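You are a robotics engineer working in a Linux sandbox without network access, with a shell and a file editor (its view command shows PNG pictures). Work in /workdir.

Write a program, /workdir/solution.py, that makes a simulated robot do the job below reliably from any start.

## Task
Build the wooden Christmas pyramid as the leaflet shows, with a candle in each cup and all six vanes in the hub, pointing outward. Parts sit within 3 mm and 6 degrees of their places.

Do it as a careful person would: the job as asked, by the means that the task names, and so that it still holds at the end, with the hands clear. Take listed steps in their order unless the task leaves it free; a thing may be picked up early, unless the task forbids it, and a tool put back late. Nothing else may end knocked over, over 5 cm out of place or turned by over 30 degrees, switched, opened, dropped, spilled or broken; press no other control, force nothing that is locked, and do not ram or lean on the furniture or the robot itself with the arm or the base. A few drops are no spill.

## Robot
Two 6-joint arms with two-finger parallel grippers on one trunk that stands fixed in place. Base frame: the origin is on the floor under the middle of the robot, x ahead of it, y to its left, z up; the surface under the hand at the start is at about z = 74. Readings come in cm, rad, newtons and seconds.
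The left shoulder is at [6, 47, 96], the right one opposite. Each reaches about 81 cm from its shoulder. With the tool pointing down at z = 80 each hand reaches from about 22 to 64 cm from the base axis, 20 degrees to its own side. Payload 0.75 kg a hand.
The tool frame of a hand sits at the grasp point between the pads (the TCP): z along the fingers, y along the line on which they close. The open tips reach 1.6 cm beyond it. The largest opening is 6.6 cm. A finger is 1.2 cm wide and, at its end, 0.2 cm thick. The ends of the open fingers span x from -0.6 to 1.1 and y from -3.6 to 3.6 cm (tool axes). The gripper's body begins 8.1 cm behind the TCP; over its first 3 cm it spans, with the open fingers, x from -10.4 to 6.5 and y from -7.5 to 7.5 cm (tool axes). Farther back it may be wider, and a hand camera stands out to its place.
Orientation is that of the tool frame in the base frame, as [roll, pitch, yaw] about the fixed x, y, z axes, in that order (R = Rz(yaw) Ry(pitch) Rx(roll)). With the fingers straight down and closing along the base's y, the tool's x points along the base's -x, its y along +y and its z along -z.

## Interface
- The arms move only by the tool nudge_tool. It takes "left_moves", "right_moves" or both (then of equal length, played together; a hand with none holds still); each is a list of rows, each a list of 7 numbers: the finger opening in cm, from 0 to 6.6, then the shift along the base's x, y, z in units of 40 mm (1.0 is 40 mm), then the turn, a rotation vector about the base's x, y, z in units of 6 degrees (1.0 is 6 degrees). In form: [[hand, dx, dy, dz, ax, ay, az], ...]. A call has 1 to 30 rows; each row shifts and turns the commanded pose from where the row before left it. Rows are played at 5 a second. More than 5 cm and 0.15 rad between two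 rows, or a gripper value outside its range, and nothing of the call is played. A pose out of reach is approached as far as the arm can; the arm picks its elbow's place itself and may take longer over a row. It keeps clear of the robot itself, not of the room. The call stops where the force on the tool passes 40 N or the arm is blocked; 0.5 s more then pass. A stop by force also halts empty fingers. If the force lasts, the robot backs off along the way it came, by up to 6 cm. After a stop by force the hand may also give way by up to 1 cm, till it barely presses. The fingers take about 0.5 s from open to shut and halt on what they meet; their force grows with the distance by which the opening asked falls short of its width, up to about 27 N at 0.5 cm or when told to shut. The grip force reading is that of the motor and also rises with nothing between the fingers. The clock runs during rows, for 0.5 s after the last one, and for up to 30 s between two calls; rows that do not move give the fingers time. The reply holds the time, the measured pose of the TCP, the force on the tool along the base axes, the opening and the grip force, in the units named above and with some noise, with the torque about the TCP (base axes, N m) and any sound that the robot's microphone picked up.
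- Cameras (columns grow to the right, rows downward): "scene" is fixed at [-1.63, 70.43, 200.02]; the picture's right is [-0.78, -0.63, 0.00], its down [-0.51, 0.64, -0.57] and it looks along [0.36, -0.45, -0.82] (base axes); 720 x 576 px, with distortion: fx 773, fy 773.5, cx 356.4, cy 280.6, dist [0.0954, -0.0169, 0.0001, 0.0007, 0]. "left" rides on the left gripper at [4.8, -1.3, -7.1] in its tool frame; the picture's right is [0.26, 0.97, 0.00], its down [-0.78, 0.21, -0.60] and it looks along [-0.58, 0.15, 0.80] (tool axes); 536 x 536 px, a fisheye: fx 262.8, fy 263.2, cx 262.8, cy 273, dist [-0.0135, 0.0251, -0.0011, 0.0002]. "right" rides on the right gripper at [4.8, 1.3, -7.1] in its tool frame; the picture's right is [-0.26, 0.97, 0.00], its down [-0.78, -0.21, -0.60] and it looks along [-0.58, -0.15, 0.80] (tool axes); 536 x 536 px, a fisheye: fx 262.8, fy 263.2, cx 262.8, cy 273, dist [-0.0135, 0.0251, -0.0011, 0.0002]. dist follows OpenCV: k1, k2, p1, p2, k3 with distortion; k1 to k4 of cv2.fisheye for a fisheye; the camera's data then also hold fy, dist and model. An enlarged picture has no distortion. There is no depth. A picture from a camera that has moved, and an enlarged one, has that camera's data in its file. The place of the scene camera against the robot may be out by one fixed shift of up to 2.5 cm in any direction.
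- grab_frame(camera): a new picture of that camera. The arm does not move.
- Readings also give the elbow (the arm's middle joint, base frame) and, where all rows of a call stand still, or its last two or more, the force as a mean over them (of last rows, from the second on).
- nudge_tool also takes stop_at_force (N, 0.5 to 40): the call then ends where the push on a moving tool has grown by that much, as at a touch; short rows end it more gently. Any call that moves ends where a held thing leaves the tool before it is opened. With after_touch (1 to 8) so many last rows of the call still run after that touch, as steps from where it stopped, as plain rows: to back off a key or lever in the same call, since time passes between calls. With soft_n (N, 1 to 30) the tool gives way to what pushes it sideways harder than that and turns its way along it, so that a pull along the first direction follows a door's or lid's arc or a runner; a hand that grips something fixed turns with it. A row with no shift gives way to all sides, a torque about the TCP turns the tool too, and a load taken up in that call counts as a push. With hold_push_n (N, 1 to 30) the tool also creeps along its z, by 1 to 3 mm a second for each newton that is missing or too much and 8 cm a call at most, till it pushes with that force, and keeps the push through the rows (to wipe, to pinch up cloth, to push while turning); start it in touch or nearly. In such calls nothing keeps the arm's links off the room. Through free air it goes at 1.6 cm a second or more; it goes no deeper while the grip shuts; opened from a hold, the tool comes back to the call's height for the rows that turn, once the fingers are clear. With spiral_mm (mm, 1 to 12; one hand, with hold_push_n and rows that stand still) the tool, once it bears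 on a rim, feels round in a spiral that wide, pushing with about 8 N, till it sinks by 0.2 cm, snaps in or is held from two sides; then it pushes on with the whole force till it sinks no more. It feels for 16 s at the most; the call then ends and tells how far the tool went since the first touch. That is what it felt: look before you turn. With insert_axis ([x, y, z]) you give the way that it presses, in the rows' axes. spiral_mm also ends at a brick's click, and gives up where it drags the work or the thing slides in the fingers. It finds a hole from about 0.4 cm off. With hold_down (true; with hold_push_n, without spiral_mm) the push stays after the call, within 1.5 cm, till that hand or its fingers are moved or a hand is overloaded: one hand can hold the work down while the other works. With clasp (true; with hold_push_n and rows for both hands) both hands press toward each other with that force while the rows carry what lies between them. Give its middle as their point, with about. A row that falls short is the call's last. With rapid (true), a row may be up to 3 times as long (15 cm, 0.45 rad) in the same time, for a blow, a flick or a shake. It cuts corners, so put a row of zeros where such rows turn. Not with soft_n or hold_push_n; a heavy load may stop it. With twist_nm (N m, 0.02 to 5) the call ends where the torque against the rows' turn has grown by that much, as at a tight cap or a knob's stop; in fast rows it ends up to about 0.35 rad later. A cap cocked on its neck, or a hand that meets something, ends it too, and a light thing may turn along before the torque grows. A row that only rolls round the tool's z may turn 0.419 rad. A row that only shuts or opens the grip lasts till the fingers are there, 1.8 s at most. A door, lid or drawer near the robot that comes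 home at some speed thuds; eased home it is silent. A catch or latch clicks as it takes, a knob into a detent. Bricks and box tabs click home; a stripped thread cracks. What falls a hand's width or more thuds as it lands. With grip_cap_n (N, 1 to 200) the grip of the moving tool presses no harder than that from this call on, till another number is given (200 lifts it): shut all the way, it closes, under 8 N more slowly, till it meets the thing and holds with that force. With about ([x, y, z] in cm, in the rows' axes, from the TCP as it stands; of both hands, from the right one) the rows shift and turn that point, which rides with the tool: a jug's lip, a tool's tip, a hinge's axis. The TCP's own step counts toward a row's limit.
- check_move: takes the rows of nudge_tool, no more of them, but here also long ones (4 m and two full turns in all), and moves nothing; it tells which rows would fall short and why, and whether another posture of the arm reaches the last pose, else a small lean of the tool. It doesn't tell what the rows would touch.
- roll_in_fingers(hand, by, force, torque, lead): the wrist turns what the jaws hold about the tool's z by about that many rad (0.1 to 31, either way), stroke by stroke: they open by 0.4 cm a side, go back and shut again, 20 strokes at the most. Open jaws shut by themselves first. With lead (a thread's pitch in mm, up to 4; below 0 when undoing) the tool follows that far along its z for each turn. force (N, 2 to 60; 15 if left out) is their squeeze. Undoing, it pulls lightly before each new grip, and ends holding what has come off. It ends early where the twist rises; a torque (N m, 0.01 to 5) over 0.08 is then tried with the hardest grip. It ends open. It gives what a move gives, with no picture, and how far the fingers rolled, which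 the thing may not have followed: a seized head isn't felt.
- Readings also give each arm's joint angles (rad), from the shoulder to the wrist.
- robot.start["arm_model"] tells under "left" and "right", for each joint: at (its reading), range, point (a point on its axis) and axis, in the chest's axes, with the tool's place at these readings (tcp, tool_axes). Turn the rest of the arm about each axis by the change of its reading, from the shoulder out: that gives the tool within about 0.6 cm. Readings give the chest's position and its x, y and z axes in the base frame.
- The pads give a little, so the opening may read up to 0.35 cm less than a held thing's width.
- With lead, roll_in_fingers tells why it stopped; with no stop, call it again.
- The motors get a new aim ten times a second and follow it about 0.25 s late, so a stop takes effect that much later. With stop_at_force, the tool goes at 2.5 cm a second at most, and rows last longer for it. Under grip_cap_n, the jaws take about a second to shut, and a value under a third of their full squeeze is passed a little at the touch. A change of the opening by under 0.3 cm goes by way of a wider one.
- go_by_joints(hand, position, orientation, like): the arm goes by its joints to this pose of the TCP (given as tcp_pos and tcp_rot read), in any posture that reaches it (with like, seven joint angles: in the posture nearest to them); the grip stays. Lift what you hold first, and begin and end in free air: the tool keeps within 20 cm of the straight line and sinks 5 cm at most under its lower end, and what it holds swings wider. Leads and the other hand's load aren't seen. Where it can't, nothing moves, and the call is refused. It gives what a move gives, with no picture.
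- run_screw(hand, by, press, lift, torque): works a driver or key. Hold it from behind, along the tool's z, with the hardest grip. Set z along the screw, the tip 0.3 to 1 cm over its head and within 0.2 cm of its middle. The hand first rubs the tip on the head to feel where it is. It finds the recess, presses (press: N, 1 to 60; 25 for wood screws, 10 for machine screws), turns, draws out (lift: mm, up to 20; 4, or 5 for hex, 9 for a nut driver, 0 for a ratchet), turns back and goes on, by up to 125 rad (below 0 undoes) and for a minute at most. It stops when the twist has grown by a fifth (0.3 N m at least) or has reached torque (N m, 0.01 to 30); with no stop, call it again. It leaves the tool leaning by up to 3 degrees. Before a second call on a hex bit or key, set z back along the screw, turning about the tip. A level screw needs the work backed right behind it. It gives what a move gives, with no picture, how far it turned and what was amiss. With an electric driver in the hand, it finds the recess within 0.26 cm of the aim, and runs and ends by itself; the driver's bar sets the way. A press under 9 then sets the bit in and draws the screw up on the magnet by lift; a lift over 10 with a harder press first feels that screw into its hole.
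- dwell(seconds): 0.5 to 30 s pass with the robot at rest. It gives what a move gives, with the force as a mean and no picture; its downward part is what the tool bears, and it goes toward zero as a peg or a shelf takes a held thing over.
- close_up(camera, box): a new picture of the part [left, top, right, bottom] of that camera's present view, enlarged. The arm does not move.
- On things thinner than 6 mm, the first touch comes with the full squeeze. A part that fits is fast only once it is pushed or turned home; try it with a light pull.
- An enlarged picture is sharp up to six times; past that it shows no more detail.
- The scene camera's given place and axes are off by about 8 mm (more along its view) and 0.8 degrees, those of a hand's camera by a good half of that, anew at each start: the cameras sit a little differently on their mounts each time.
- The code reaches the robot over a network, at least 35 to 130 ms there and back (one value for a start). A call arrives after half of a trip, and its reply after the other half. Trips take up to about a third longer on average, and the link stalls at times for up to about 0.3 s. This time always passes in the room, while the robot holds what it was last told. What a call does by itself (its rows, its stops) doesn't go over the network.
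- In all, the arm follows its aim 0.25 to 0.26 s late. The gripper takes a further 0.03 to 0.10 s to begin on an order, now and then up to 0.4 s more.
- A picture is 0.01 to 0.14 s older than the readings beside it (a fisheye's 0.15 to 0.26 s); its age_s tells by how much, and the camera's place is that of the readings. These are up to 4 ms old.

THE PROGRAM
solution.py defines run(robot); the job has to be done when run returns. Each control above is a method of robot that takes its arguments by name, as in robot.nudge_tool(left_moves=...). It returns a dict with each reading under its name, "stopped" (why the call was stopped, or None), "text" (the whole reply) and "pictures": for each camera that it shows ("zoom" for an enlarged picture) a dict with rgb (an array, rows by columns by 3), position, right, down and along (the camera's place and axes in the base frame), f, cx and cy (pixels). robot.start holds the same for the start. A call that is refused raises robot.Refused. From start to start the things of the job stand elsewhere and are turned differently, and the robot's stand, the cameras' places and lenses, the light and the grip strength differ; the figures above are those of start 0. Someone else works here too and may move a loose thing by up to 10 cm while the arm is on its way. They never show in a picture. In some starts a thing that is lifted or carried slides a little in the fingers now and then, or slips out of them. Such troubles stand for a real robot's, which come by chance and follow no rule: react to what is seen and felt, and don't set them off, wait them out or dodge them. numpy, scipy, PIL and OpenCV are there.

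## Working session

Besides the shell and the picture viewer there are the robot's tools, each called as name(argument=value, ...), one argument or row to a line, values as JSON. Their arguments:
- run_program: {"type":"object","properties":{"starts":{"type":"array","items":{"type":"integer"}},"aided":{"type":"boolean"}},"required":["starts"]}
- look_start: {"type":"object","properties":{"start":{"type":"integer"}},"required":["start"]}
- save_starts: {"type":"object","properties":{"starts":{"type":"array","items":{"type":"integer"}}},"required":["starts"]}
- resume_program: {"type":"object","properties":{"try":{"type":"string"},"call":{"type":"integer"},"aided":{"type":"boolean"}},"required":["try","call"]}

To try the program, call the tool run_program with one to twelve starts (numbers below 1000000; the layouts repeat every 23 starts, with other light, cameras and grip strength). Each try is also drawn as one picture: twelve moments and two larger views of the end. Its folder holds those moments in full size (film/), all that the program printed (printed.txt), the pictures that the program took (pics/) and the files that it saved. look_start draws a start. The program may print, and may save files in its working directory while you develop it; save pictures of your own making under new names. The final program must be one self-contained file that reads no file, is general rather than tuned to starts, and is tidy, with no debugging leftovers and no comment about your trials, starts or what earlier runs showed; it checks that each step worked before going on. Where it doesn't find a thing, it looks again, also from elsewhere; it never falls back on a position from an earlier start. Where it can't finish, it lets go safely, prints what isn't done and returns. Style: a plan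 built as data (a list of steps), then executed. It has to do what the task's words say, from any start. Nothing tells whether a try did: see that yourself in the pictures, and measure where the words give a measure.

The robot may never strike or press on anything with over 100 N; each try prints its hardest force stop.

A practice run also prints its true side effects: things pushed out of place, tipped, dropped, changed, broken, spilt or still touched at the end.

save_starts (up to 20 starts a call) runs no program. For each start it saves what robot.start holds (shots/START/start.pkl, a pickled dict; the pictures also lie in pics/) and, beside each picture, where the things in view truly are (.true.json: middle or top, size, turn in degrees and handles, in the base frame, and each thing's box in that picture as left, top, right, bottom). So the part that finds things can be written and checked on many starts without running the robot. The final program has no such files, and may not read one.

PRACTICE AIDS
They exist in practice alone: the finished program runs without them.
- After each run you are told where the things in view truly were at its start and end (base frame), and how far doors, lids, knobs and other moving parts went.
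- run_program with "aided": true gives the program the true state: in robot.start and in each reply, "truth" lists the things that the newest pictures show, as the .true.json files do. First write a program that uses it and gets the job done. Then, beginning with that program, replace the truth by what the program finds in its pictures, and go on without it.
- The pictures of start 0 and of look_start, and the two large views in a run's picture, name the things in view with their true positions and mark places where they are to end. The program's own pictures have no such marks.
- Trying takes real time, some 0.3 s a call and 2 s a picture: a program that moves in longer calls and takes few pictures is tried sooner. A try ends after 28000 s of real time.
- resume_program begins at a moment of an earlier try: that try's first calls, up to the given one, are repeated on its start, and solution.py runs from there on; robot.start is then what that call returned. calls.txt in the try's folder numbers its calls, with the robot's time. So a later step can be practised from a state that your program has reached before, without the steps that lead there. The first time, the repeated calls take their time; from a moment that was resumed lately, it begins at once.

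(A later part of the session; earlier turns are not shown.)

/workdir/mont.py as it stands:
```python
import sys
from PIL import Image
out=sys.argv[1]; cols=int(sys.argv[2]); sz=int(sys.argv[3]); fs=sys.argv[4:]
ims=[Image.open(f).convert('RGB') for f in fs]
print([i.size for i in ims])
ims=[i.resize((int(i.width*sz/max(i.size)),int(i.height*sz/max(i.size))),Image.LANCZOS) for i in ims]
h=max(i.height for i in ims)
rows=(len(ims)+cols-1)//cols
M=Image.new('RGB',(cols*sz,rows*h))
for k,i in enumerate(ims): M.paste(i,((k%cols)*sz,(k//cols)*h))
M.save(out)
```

run_program(
  starts=[5,0,1,8,10,11,19,22],
  aided=true,
)

```text
start 5: the program ran to its end; ended at 169 s after 166 calls; force stops 0; side effects: pyr vane3 is still touched; picture: runs/008_start5/film.png
truly, at the start (base frame, cm): pyramid base middle [54.5, 0.4, 83.0], turned 19.0 degrees; small red candle middle [34.6, 28.9, 78.1], turned -84.0 degrees; small red candle middle [35.0, 25.0, 78.1], turned -84.0 degrees; small red candle middle [35.4, 21.0, 78.1], turned -84.0 degrees; small red candle middle [35.9, 17.0, 78.1], turned -84.0 degrees; carousel spindle middle [49.2, 41.6, 83.9], turned 66.0 degrees; turned fir middle [55.5, 20.8, 78.0], turned 65.0 degrees; red crossbar middle [70.9, 22.7, 74.6], turned -8.0 degrees; fan hub middle [46.5, -22.9, 76.6], turned 96.0 degrees; fan vane middle [33.3, -4.3, 75.0], turned 46.0 degrees; fan vane middle [59.8, -32.2, 75.0], turned -105.0 degrees; fan vane middle [31.6, -40.2, 75.0], turned -112.0 degrees; fan vane middle [41.2, -31.5, 76.6], turned 0.0 degrees; fan vane middle [31.1, -26.7, 75.0], turned 75.0 degrees; fan vane middle [57.7, -42.9, 75.0], turned -23.0 degrees; candle block middle [35.2, 23.0, 75.0], turned -84.0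 degrees
truly, at the end (base frame, cm): pyramid base middle [54.5, 0.4, 83.0], turned 19.0 degrees; small red candle middle [34.6, 28.9, 78.1], turned -84.0 degrees; small red candle middle [35.0, 25.0, 78.1], turned -84.0 degrees; small red candle middle [35.4, 21.0, 78.1], turned -84.0 degrees; small red candle middle [35.9, 17.0, 78.1], turned -84.0 degrees; carousel spindle middle [49.2, 41.6, 83.9], turned 66.0 degrees; turned fir middle [55.5, 20.8, 78.0], turned 65.0 degrees; red crossbar middle [70.9, 22.7, 74.6], turned -8.0 degrees; fan hub middle [47.3, -22.7, 76.6], turned 97.0 degrees; fan vane middle [33.3, -4.3, 75.0], turned 46.0 degrees; fan vane middle [59.8, -32.2, 75.0], turned -105.0 degrees; fan vane middle [31.3, -40.3, 75.0], turned -108.0 degrees; fan vane middle [30.7, -16.3, 106.4], turned -89.0 degrees; fan vane middle [31.1, -26.7, 75.0], turned 75.0 degrees; fan vane middle [57.7, -42.9, 75.0], turned -23.0 degrees; vane block middle [36.3, -29.5, 75.3], turned -89.0 degrees
t: 7.9
left_tcp_pos: [14.05, 26.41, 105.33]
left_tcp_rot: [3.14, 0.928, 1.944]
left_force: [1.0, -1.7, 2.2]
left_moment: [0.0, 0.06, 0.0]
left_gripper_width: 6.57
left_gripper_force: 0.0
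left_joint angles: [1.208, -1.087, 0.0, 2.588, -0.017, 0.712, 0.019]
left_elbow: [-2.27, 69.14, 115.46]
right_tcp_pos: [14.06, -26.44, 105.55]
right_tcp_rot: [-3.135, 0.93, -1.934]
right_force: [-0.6, 1.9, 2.8]
right_moment: [-0.01, 0.02, -0.03]
right_gripper_width: 6.59
right_gripper_force: 0.1
right_joint angles: [1.192, -1.089, 0.0, 2.581, 0.009, 0.719, -0.017]
right_elbow: [-2.81, -69.14, 115.02]
right joints allow a turn about the tool's z of: [3.142, -2.967]
chest position: [-0.01, 0.01, 95.99]
chest axes: [[1.0, 0.0, 0.0], [0.0, 1.0, 0.0], [0.0, 0.0, 1.0]]
2.07 33.2
1.08 32.4

start 0: the program ran to its end; ended at 9 s after 19 calls; force stops 0; side effects: none; picture: runs/008_start0/film.png
truly, at the start (base frame, cm): pyramid base middle [51.9, 6.3, 83.0], turned -102.0 degrees; small red candle middle [35.3, 35.8, 78.1], turned -97.0 degrees; small red candle middle [34.8, 31.8, 78.1], turned -97.0 degrees; small red candle middle [34.3, 27.9, 78.1], turned -97.0 degrees; small red candle middle [33.8, 23.9, 78.1], turned -97.0 degrees; carousel spindle middle [43.1, 35.7, 83.4], turned -73.0 degrees; turned fir middle [60.2, 24.9, 78.0], turned -69.0 degrees; red crossbar middle [69.0, 39.8, 74.6], turned 152.0 degrees; fan hub middle [55.5, -17.7, 76.6], turned -89.0 degrees; fan vane middle [41.2, -11.1, 76.6], turned -2.0 degrees; fan vane middle [41.1, -16.1, 76.6], turned -2.0 degrees; fan vane middle [58.9, -28.5, 75.0], turned 35.0 degrees; fan vane middle [31.7, -28.4, 75.9], turned -62.0 degrees; fan vane middle [47.2, -30.5, 75.0], turned -23.0 degrees; fan vane middle [46.9, -46.0, 75.0], turned 50.0 degrees; candle block middle [34.6, 29.9, 75.0], turned -97.0 degrees
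truly, at the end (base frame, cm): pyramid base middle [51.9, 6.3, 83.0], turned -102.0 degrees; small red candle middle [35.3, 35.8, 78.1], turned -97.0 degrees; small red candle middle [34.8, 31.8, 78.1], turned -97.0 degrees; small red candle middle [34.3, 27.9, 78.1], turned -97.0 degrees; small red candle middle [33.8, 23.9, 78.1], turned -97.0 degrees; carousel spindle middle [43.1, 35.7, 83.4], turned -73.0 degrees; turned fir middle [60.2, 24.9, 78.0], turned -69.0 degrees; red crossbar middle [69.0, 39.8, 74.6], turned 152.0 degrees; fan hub middle [55.5, -17.7, 76.6], turned -89.0 degrees; fan vane middle [41.2, -11.1, 76.6], turned -2.0 degrees; fan vane middle [41.1, -16.1, 76.6], turned -2.0 degrees; fan vane middle [58.9, -28.5, 75.0], turned 35.0 degrees; fan vane middle [31.7, -28.4, 75.9], turned -62.0 degrees; fan vane middle [47.2, -30.5, 75.0], turned -23.0 degrees; fan vane middle [46.9, -46.0, 75.0], turned 50.0 degrees; candle block middle [34.6, 29.9, 75.0], turned -97.0 degrees
t: 8.0
left_tcp_pos: [13.96, 26.36, 105.19]
left_tcp_rot: [-3.14, 0.925, 1.936]
left_force: [-1.2, -0.6, 2.5]
left_moment: [0.1, 0.04, 0.04]
left_gripper_width: 6.61
left_gripper_force: 0.1
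left_joint angles: [1.183, -1.086, 0.0, 2.592, 0.031, 0.712, -0.038]
left_elbow: [-2.93, 69.03, 115.42]
right_tcp_pos: [13.76, -26.48, 105.48]
right_tcp_rot: [-3.138, 0.929, -1.932]
right_force: [-2.0, 0.7, 2.4]
right_moment: [-0.08, 0.02, -0.03]
right_gripper_width: 6.61
right_gripper_force: 0.1
right_joint angles: [1.216, -1.094, 0.0, 2.585, -0.012, 0.724, 0.012]
right_elbow: [-2.5, -69.43, 114.71]
right joints allow a turn about the tool's z of: [2.967, -2.967]
chest position: [0.0, -0.0, 96.0]
chest axes: [[1.0, 0.0, 0.0], [0.0, 1.0, 0.0], [0.0, 0.0, 1.0]]

start 1: the program ran to its end; ended at 10 s after 19 calls; force stops 0; side effects: none; picture: runs/008_start1/film.png
truly, at the start (base frame, cm): pyramid base middle [52.9, 11.3, 83.0], turned -167.0 degrees; small red candle middle [32.8, 41.7, 78.1], turned -74.0 degrees; small red candle middle [33.9, 37.8, 78.1], turned -74.0 degrees; small red candle middle [35.0, 34.0, 78.1], turned -74.0 degrees; small red candle middle [36.1, 30.1, 78.1], turned -74.0 degrees; carousel spindle middle [50.3, 43.9, 84.4], turned -89.0 degrees; turned fir middle [63.3, 30.7, 78.0], turned -76.0 degrees; red crossbar middle [67.5, 45.6, 74.6], turned -149.0 degrees; fan hub middle [64.5, -9.1, 76.6], turned -3.0 degrees; fan vane middle [46.8, -11.7, 75.0], turned 90.0 degrees; fan vane middle [34.2, 18.9, 75.0], turned -110.0 degrees; fan vane middle [32.7, -32.8, 75.0], turned -101.0 degrees; fan vane middle [35.8, -6.6, 76.0], turned -96.0 degrees; fan vane middle [57.1, -21.1, 75.0], turned -178.0 degrees; fan vane middle [43.2, -34.5, 75.3], turned 85.0 degrees; candle block middle [34.5, 35.9, 75.0], turned -74.0 degrees
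truly, at the end (base frame, cm): pyramid base middle [52.9, 11.3, 83.0], turned -167.0 degrees; small red candle middle [32.8, 41.7, 78.1], turned -74.0 degrees; small red candle middle [33.9, 37.8, 78.1], turned -74.0 degrees; small red candle middle [35.0, 34.0, 78.1], turned -74.0 degrees; small red candle middle [36.1, 30.1, 78.1], turned -74.0 degrees; carousel spindle middle [50.3, 43.9, 84.4], turned -89.0 degrees; turned fir middle [63.3, 30.7, 78.0], turned -76.0 degrees; red crossbar middle [67.5, 45.6, 74.6], turned -149.0 degrees; fan hub middle [64.5, -9.1, 76.6], turned -3.0 degrees; fan vane middle [46.8, -11.7, 75.0], turned 90.0 degrees; fan vane middle [34.2, 18.9, 75.0], turned -110.0 degrees; fan vane middle [32.7, -32.8, 75.0], turned -101.0 degrees; fan vane middle [35.8, -6.6, 76.0], turned -96.0 degrees; fan vane middle [57.1, -21.1, 75.0], turned -178.0 degrees; fan vane middle [43.2, -34.5, 75.3], turned 85.0 degrees; candle block middle [34.5, 35.9, 75.0], turned -74.0 degrees
t: 8.0
left_tcp_pos: [14.14, 26.49, 105.21]
left_tcp_rot: [3.136, 0.929, 1.943]
left_force: [1.6, -0.7, 2.2]
left_moment: [0.11, 0.08, -0.04]
left_gripper_width: 6.62
left_gripper_force: 0.0
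left_joint angles: [1.194, -1.091, 0.0, 2.594, -0.002, 0.71, -0.002]
left_elbow: [-2.88, 69.14, 115.1]
right_tcp_pos: [14.1, -26.41, 105.69]
right_tcp_rot: [3.135, 0.929, -1.948]
right_force: [1.3, 0.8, 2.9]
right_moment: [0.05, 0.08, 0.02]
right_gripper_width: 6.61
right_gripper_force: 0.0
right_joint angles: [1.185, -1.086, 0.0, 2.576, 0.019, 0.724, -0.021]
right_elbow: [-2.8, -69.1, 115.16]
right joints allow a turn about the tool's z of: [3.142, -2.967]
chest position: [0.0, 0.0, 95.99]
chest axes: [[1.0, 0.0, 0.0], [0.0, 1.0, 0.0], [0.0, 0.0, 1.0]]

start 8: the program ran to its end; ended at 9 s after 19 calls; force stops 0; side effects: none; picture: runs/008_start8/film.png
truly, at the start (base frame, cm): pyramid base middle [51.1, -3.3, 83.0], turned 90.0 degrees; small red candle middle [27.9, 29.2, 78.1], turned -78.0 degrees; small red candle middle [28.8, 25.3, 78.1], turned -78.0 degrees; small red candle middle [29.7, 21.4, 78.1], turned -78.0 degrees; small red candle middle [30.5, 17.5, 78.1], turned -78.0 degrees; carousel spindle middle [38.2, 24.6, 83.4], turned 103.0 degrees; turned fir middle [30.6, -2.9, 78.0], turned 42.0 degrees; red crossbar middle [58.3, 24.1, 74.6], turned 53.0 degrees; fan hub middle [57.5, -26.9, 76.6], turned -75.0 degrees; fan vane middle [41.7, -20.1, 75.0], turned -177.0 degrees; fan vane middle [30.7, -13.6, 75.0], turned 177.0 degrees; fan vane middle [26.3, -34.9, 75.0], turned 86.0 degrees; fan vane middle [45.4, -29.6, 75.0], turned -13.0 degrees; fan vane middle [48.8, -41.0, 75.0], turned -10.0 degrees; fan vane middle [34.7, -44.8, 75.3], turned 93.0 degrees; spindle block middle [42.5, 15.9, 75.0], turned -88.0 degrees
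truly, at the end (base frame, cm): pyramid base middle [51.1, -3.3, 83.0], turned 90.0 degrees; small red candle middle [27.9, 29.2, 78.1], turned -78.0 degrees; small red candle middle [28.8, 25.3, 78.1], turned -78.0 degrees; small red candle middle [29.7, 21.4, 78.1], turned -78.0 degrees; small red candle middle [30.5, 17.5, 78.1], turned -78.0 degrees; carousel spindle middle [38.2, 24.6, 83.4], turned 103.0 degrees; turned fir middle [30.6, -2.9, 78.0], turned 42.0 degrees; red crossbar middle [58.3, 24.1, 74.6], turned 53.0 degrees; fan hub middle [57.5, -26.9, 76.6], turned -75.0 degrees; fan vane middle [41.7, -20.1, 75.0], turned -177.0 degrees; fan vane middle [30.7, -13.6, 75.0], turned 177.0 degrees; fan vane middle [26.3, -34.9, 75.0], turned 86.0 degrees; fan vane middle [45.4, -29.6, 75.0], turned -13.0 degrees; fan vane middle [48.8, -41.0, 75.0], turned -10.0 degrees; fan vane middle [34.7, -44.8, 75.3], turned 93.0 degrees; candle block middle [29.2, 23.4, 75.0], turned -78.0 degrees
t: 7.9
left_tcp_pos: [14.04, 26.48, 105.41]
left_tcp_rot: [-3.136, 0.928, 1.937]
left_force: [-0.7, -0.8, 2.4]
left_moment: [0.08, 0.02, 0.0]
left_gripper_width: 6.58
left_gripper_force: 0.1
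left_joint angles: [1.162, -1.091, 0.0, 2.587, 0.058, 0.719, -0.07]
left_elbow: [-3.32, 68.73, 115.31]
right_tcp_pos: [14.0, -26.53, 105.45]
right_tcp_rot: [-3.138, 0.928, -1.951]
right_force: [0.4, 1.2, 2.4]
right_moment: [-0.06, 0.02, -0.07]
right_gripper_width: 6.57
right_gripper_force: 0.0
right_joint angles: [1.234, -1.093, 0.0, 2.585, -0.059, 0.723, 0.07]
right_elbow: [-1.93, -69.55, 115.17]
right joints allow a turn about the tool's z of: [2.967, -3.142]
chest position: [0.0, -0.02, 96.01]
chest axes: [[1.0, 0.0, 0.0], [0.0, 1.0, 0.0], [0.0, 0.0, 1.0]]

start 10: the program ran to its end; ended at 10 s after 19 calls; force stops 0; side effects: none; picture: runs/008_start10/film.png
truly, at the start (base frame, cm): pyramid base middle [54.8, 9.0, 83.0], turned -90.0 degrees; small red candle middle [36.2, 43.8, 78.1], turned -92.0 degrees; small red candle middle [36.0, 39.8, 78.1], turned -92.0 degrees; small red candle middle [35.8, 35.8, 78.1], turned -92.0 degrees; small red candle middle [35.7, 31.8, 78.1], turned -92.0 degrees; carousel spindle middle [35.4, 55.7, 83.9], turned -81.0 degrees; turned fir middle [38.4, 24.0, 78.0], turned -42.0 degrees; red crossbar middle [54.4, 30.0, 74.6], turned -18.0 degrees; fan hub middle [60.0, -13.9, 76.6], turned 137.0 degrees; fan vane middle [32.2, -4.8, 75.0], turned -99.0 degrees; fan vane middle [37.6, 7.6, 75.0], turned -47.0 degrees; fan vane middle [41.9, -18.5, 76.6], turned 0.0 degrees; fan vane middle [54.0, -36.6, 75.0], turned -110.0 degrees; fan vane middle [41.8, -28.5, 76.6], turned 0.0 degrees; fan vane middle [30.6, -28.5, 75.0], turned 79.0 degrees; candle block middle [35.9, 37.8, 75.0], turned -92.0 degrees
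truly, at the end (base frame, cm): pyramid base middle [54.8, 9.0, 83.0], turned -90.0 degrees; small red candle middle [36.2, 43.8, 78.1], turned -92.0 degrees; small red candle middle [36.0, 39.8, 78.1], turned -92.0 degrees; small red candle middle [35.8, 35.8, 78.1], turned -92.0 degrees; small red candle middle [35.7, 31.8, 78.1], turned -92.0 degrees; carousel spindle middle [35.4, 55.7, 83.9], turned -81.0 degrees; turned fir middle [38.4, 24.0, 78.0], turned -42.0 degrees; red crossbar middle [54.4, 30.0, 74.6], turned -18.0 degrees; fan hub middle [60.0, -13.9, 76.6], turned 137.0 degrees; fan vane middle [32.2, -4.8, 75.0], turned -99.0 degrees; fan vane middle [37.6, 7.6, 75.0], turned -47.0 degrees; fan vane middle [41.9, -18.5, 76.6], turned 0.0 degrees; fan vane middle [54.0, -36.6, 75.0], turned -110.0 degrees; fan vane middle [41.8, -28.5, 76.6], turned 0.0 degrees; fan vane middle [30.6, -28.5, 75.0], turned 79.0 degrees; candle block middle [35.9, 37.8, 75.0], turned -92.0 degrees
t: 8.0
left_tcp_pos: [14.17, 26.52, 105.24]
left_tcp_rot: [3.133, 0.929, 1.935]
left_force: [2.9, -0.9, 2.4]
left_moment: [-0.04, 0.01, -0.06]
left_gripper_width: 6.58
left_gripper_force: 0.0
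left_joint angles: [1.182, -1.091, 0.0, 2.594, 0.016, 0.712, -0.028]
left_elbow: [-2.98, 68.86, 115.43]
right_tcp_pos: [13.85, -26.46, 105.54]
right_tcp_rot: [3.14, 0.932, -1.934]
right_force: [-1.3, 2.3, 1.9]
right_moment: [-0.04, 0.0, -0.04]
right_gripper_width: 6.57
right_gripper_force: 0.1
right_joint angles: [1.196, -1.096, 0.0, 2.585, 0.017, 0.721, -0.021]
right_elbow: [-2.98, -69.29, 114.75]
right joints allow a turn about the tool's z of: [2.967, -2.967]
chest position: [0.0, -0.0, 95.99]
chest axes: [[1.0, 0.0, 0.0], [0.0, 1.0, 0.0], [0.0, 0.0, 1.0]]

start 11: the program ran to its end; ended at 9 s after 19 calls; force stops 0; side effects: none; picture: runs/008_start11/film.png
truly, at the start (base frame, cm): pyramid base middle [52.4, 0.5, 83.0], turned -93.0 degrees; small red candle middle [34.1, 32.6, 78.1], turned -96.0 degrees; small red candle middle [33.7, 28.6, 78.1], turned -96.0 degrees; small red candle middle [33.3, 24.7, 78.1], turned -96.0 degrees; small red candle middle [32.9, 20.7, 78.1], turned -96.0 degrees; carousel spindle middle [51.5, 20.4, 83.4], turned -130.0 degrees; turned fir middle [31.7, 10.7, 78.0], turned 111.0 degrees; red crossbar middle [64.7, 22.0, 74.6], turned -109.0 degrees; fan hub middle [57.9, -35.0, 76.6], turned -163.0 degrees; fan vane middle [43.2, -19.2, 76.6], turned -1.0 degrees; fan vane middle [33.6, -13.1, 75.0], turned -172.0 degrees; fan vane middle [62.0, -19.8, 75.0], turned 106.0 degrees; fan vane middle [47.3, -33.5, 75.0], turned -97.0 degrees; fan vane middle [33.5, -26.5, 75.0], turned -104.0 degrees; fan vane middle [39.1, -45.7, 76.1], turned 67.0 degrees; candle block middle [33.5, 26.7, 75.0], turned -96.0 degrees
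truly, at the end (base frame, cm): pyramid base middle [52.4, 0.5, 83.0], turned -93.0 degrees; small red candle middle [34.1, 32.6, 78.1], turned -96.0 degrees; small red candle middle [33.7, 28.6, 78.1], turned -96.0 degrees; small red candle middle [33.3, 24.7, 78.1], turned -96.0 degrees; small red candle middle [32.9, 20.7, 78.1], turned -96.0 degrees; carousel spindle middle [51.5, 20.4, 83.4], turned -130.0 degrees; turned fir middle [31.7, 10.7, 78.0], turned 111.0 degrees; red crossbar middle [64.7, 22.0, 74.6], turned -109.0 degrees; fan hub middle [57.9, -35.0, 76.6], turned -163.0 degrees; fan vane middle [43.2, -19.2, 76.6], turned -1.0 degrees; fan vane middle [33.6, -13.1, 75.0], turned -172.0 degrees; fan vane middle [62.0, -19.8, 75.0], turned 106.0 degrees; fan vane middle [47.3, -33.5, 75.0], turned -97.0 degrees; fan vane middle [33.5, -26.5, 75.0], turned -104.0 degrees; fan vane middle [39.1, -45.7, 76.1], turned 67.0 degrees; candle block middle [33.5, 26.7, 75.0], turned -96.0 degrees
t: 7.9
left_tcp_pos: [13.88, 26.49, 105.3]
left_tcp_rot: [-3.14, 0.932, 1.937]
left_force: [-1.3, -1.5, 3.2]
left_moment: [0.08, 0.03, 0.05]
left_gripper_width: 6.62
left_gripper_force: 0.0
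left_joint angles: [1.197, -1.098, 0.0, 2.594, 0.01, 0.714, -0.014]
left_elbow: [-2.64, 69.57, 114.92]
right_tcp_pos: [14.24, -26.51, 105.41]
right_tcp_rot: [-3.139, 0.928, -1.949]
right_force: [0.7, 0.6, 2.5]
right_moment: [-0.07, 0.1, 0.0]
right_gripper_width: 6.6
right_gripper_force: 0.0
right_joint angles: [1.189, -1.089, 0.0, 2.587, 0.0, 0.717, -0.003]
right_elbow: [-2.92, -68.85, 115.24]
right joints allow a turn about the tool's z of: [3.142, -2.967]
chest position: [0.01, -0.01, 96.01]
chest axes: [[1.0, 0.0, 0.0], [0.0, 1.0, 0.0], [0.0, 0.0, 1.0]]

start 19: the program ran to its end; ended at 9 s after 19 calls; force stops 0; side effects: none; picture: runs/008_start19/film.png
truly, at the start (base frame, cm): pyramid base middle [56.5, 1.6, 83.0], turned -114.0 degrees; small red candle middle [34.4, 27.4, 78.1], turned -92.0 degrees; small red candle middle [34.3, 23.4, 78.1], turned -92.0 degrees; small red candle middle [34.2, 19.4, 78.1], turned -92.0 degrees; small red candle middle [34.1, 15.4, 78.1], turned -92.0 degrees; carousel spindle middle [65.5, 34.7, 83.4], turned -60.0 degrees; turned fir middle [36.1, 7.4, 78.0], turned -179.0 degrees; red crossbar middle [44.7, 30.4, 74.6], turned -83.0 degrees; fan hub middle [57.0, -20.6, 76.6], turned 88.0 degrees; fan vane middle [32.1, -7.0, 75.0], turned 152.0 degrees; fan vane middle [41.2, -21.5, 76.6], turned 0.0 degrees; fan vane middle [47.0, -33.2, 75.0], turned 53.0 degrees; fan vane middle [66.4, -32.1, 75.0], turned 111.0 degrees; fan vane middle [30.1, -24.8, 75.0], turned 81.0 degrees; fan vane middle [44.7, -48.0, 75.0], turned -168.0 degrees; candle block middle [34.2, 21.4, 75.0], turned -92.0 degrees
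truly, at the end (base frame, cm): pyramid base middle [56.5, 1.6, 83.0], turned -114.0 degrees; small red candle middle [34.4, 27.4, 78.1], turned -92.0 degrees; small red candle middle [34.3, 23.4, 78.1], turned -92.0 degrees; small red candle middle [34.2, 19.4, 78.1], turned -92.0 degrees; small red candle middle [34.1, 15.4, 78.1], turned -92.0 degrees; carousel spindle middle [65.5, 34.7, 83.4], turned -60.0 degrees; turned fir middle [36.1, 7.4, 78.0], turned -179.0 degrees; red crossbar middle [44.7, 30.4, 74.6], turned -83.0 degrees; fan hub middle [57.0, -20.6, 76.6], turned 88.0 degrees; fan vane middle [32.1, -7.0, 75.0], turned 152.0 degrees; fan vane middle [41.2, -21.5, 76.6], turned 0.0 degrees; fan vane middle [47.0, -33.2, 75.0], turned 53.0 degrees; fan vane middle [66.4, -32.1, 75.0], turned 111.0 degrees; fan vane middle [30.1, -24.8, 75.0], turned 81.0 degrees; fan vane middle [44.7, -48.0, 75.0], turned -168.0 degrees; candle block middle [34.2, 21.4, 75.0], turned -92.0 degrees
t: 7.9
left_tcp_pos: [14.15, 26.48, 105.1]
left_tcp_rot: [-3.135, 0.93, 1.955]
left_force: [1.0, -1.0, 1.7]
left_moment: [0.09, 0.04, 0.07]
left_gripper_width: 6.6
left_gripper_force: 0.0
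left_joint angles: [1.182, -1.091, 0.0, 2.597, 0.019, 0.707, -0.019]
left_elbow: [-2.84, 68.92, 115.16]
right_tcp_pos: [14.06, -26.49, 105.49]
right_tcp_rot: [3.138, 0.927, -1.939]
right_force: [0.5, 1.3, 3.5]
right_moment: [-0.01, 0.06, -0.03]
right_gripper_width: 6.59
right_gripper_force: 0.0
right_joint angles: [1.169, -1.091, 0.0, 2.583, 0.044, 0.723, -0.054]
right_elbow: [-3.06, -68.69, 115.26]
right joints allow a turn about the tool's z of: [3.142, -2.967]
chest position: [0.0, 0.01, 96.0]
chest axes: [[1.0, 0.0, 0.0], [0.0, 1.0, 0.0], [0.0, 0.0, 1.0]]

start 22: the program ran to its end; ended at 10 s after 19 calls; force stops 0; side effects: none; picture: runs/008_start22/film.png
truly, at the start (base frame, cm): pyramid base middle [51.4, 0.7, 83.0], turned -93.0 degrees; small red candle middle [33.3, 27.8, 78.1], turned -95.0 degrees; small red candle middle [32.9, 23.8, 78.1], turned -95.0 degrees; small red candle middle [32.6, 19.9, 78.1], turned -95.0 degrees; small red candle middle [32.2, 15.9, 78.1], turned -95.0 degrees; carousel spindle middle [47.0, 20.4, 83.9], turned -72.0 degrees; turned fir middle [41.5, 42.7, 78.0], turned 41.0 degrees; red crossbar middle [66.5, 22.6, 74.6], turned 86.0 degrees; fan hub middle [62.7, -29.6, 76.6], turned 7.0 degrees; fan vane middle [32.7, -46.7, 75.0], turned -93.0 degrees; fan vane middle [34.1, -9.5, 75.0], turned -139.0 degrees; fan vane middle [31.2, 4.6, 75.0], turned 76.0 degrees; fan vane middle [62.9, -17.8, 75.0], turned -21.0 degrees; fan vane middle [41.2, -36.5, 76.6], turned 0.0 degrees; fan vane middle [54.3, -44.0, 75.0], turned 144.0 degrees; vane block middle [37.0, -29.0, 75.3], turned -90.0 degrees
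truly, at the end (base frame, cm): pyramid base middle [51.4, 0.7, 83.0], turned -93.0 degrees; small red candle middle [33.3, 27.8, 78.1], turned -95.0 degrees; small red candle middle [32.9, 23.8, 78.1], turned -95.0 degrees; small red candle middle [32.6, 19.9, 78.1], turned -95.0 degrees; small red candle middle [32.2, 15.9, 78.1], turned -95.0 degrees; carousel spindle middle [47.0, 20.4, 83.9], turned -72.0 degrees; turned fir middle [41.5, 42.7, 78.0], turned 41.0 degrees; red crossbar middle [66.5, 22.6, 74.6], turned 86.0 degrees; fan hub middle [62.7, -29.6, 76.6], turned 7.0 degrees; fan vane middle [32.7, -46.7, 75.0], turned -93.0 degrees; fan vane middle [34.1, -9.5, 75.0], turned -139.0 degrees; fan vane middle [31.2, 4.6, 75.0], turned 76.0 degrees; fan vane middle [62.9, -17.8, 75.0], turned -21.0 degrees; fan vane middle [41.2, -36.5, 76.6], turned 0.0 degrees; fan vane middle [54.3, -44.0, 75.0], turned 144.0 degrees; candle block middle [32.7, 21.8, 75.0], turned -95.0 degrees
t: 8.1
left_tcp_pos: [14.01, 26.61, 105.31]
left_tcp_rot: [3.14, 0.928, 1.945]
left_force: [0.2, -0.7, 2.2]
left_moment: [0.04, 0.09, 0.05]
left_gripper_width: 6.63
left_gripper_force: 0.2
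left_joint angles: [1.201, -1.098, 0.0, 2.592, -0.009, 0.719, 0.007]
left_elbow: [-2.39, 69.3, 115.12]
right_tcp_pos: [14.29, -26.29, 105.41]
right_tcp_rot: [3.14, 0.927, -1.948]
right_force: [-0.6, 0.9, 2.9]
right_moment: [-0.06, 0.01, -0.02]
right_gripper_width: 6.59
right_gripper_force: 0.0
right_joint angles: [1.176, -1.077, 0.0, 2.583, 0.023, 0.71, -0.028]
right_elbow: [-2.86, -68.65, 115.29]
right joints allow a turn about the tool's z of: [3.142, -2.967]
chest position: [0.01, -0.0, 96.01]
chest axes: [[1.0, 0.0, 0.0], [0.0, 1.0, 0.0], [0.0, 0.0, 1.0]]
```

```bash
cd /workdir; ls -l --time-style=full-iso runs/008_start*/solution.py runs/008_start*/printed.txt | awk '{print $7,$9}'; ls runs/008_start5/pics/*.png | xargs -n1 basename | tr '\n' ' '
```

```text
13:03:12.779064289 runs/008_start0/printed.txt
13:03:08.977725751 runs/008_start0/solution.py
13:03:12.125393683 runs/008_start1/printed.txt
13:03:08.269570203 runs/008_start1/solution.py
13:02:51.043322050 runs/008_start10/printed.txt
13:02:46.329959611 runs/008_start10/solution.py
13:02:52.228231099 runs/008_start11/printed.txt
13:02:47.698682379 runs/008_start11/solution.py
13:02:50.527063476 runs/008_start19/printed.txt
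13:02:45.594229754 runs/008_start19/solution.py
13:03:13.331064309 runs/008_start22/printed.txt
13:03:09.475652321 runs/008_start22/solution.py
13:04:42.951067585 runs/008_start5/printed.txt
13:03:08.179632218 runs/008_start5/solution.py
13:02:51.495961713 runs/008_start8/printed.txt
13:02:47.035531879 runs/008_start8/solution.py
000_left.png 000_right.png 000_scene.png 006_scene.png 007_zoom.png 008_zoom.png 009_zoom.png 010_zoom.png 011_zoom.png 012_zoom.png 013_zoom.png 014_zoom.png 015_zoom.png 016_zoom.png 017_zoom.png 018_zoom.png 019_zoom.png 020_zoom.png 025_right.png 026_zoom.png 030_right.png 031_zoom.png 036_right.png 037_zoom.png 042_right.png 043_zoom.png 048_right.png 049_zoom.png 054_right.png 055_zoom.png 060_right.png 061_zoom.png 066_right.png 067_zoom.png 072_left.png 073_zoom.png 074_zoom.png 079_left.png 080_zoom.png 081_zoom.png 086_left.png 087_zoom.png 098_zoom.png 102_zoom.png 111_left.png 112_zoom.png 118_left.png 119_zoom.png 138_zoom.png 142_zoom.png 151_left.png 152_zoom.png 157_left.png 158_zoom.png 164_left.png 165_zoom.png 173_left.png 174_zoom.png 178_left.png 179_zoom.png 184_left.png 185_zoom.png 189_left.png 190_zoom.png 
```

```bash
cd /workdir/runs/008_start5/pics; python3 /workdir/mont.py /workdir/m.png 4 500 026_zoom.png 031_zoom.png 037_zoom.png 043_zoom.png 055_zoom.png 061_zoom.png 142_zoom.png 152_zoom.png 158_zoom.png 165_zoom.png 179_zoom.png 190_zoom.png >/dev/null;  python3 /workdir/mont.py /workdir/m0.png 4 500 049_zoom.png 073_zoom.png 074_zoom.png 080_zoom.png 087_zoom.png 102_zoom.png 112_zoom.png 119_zoom.png > /dev/null
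```

```text
(no output)
```

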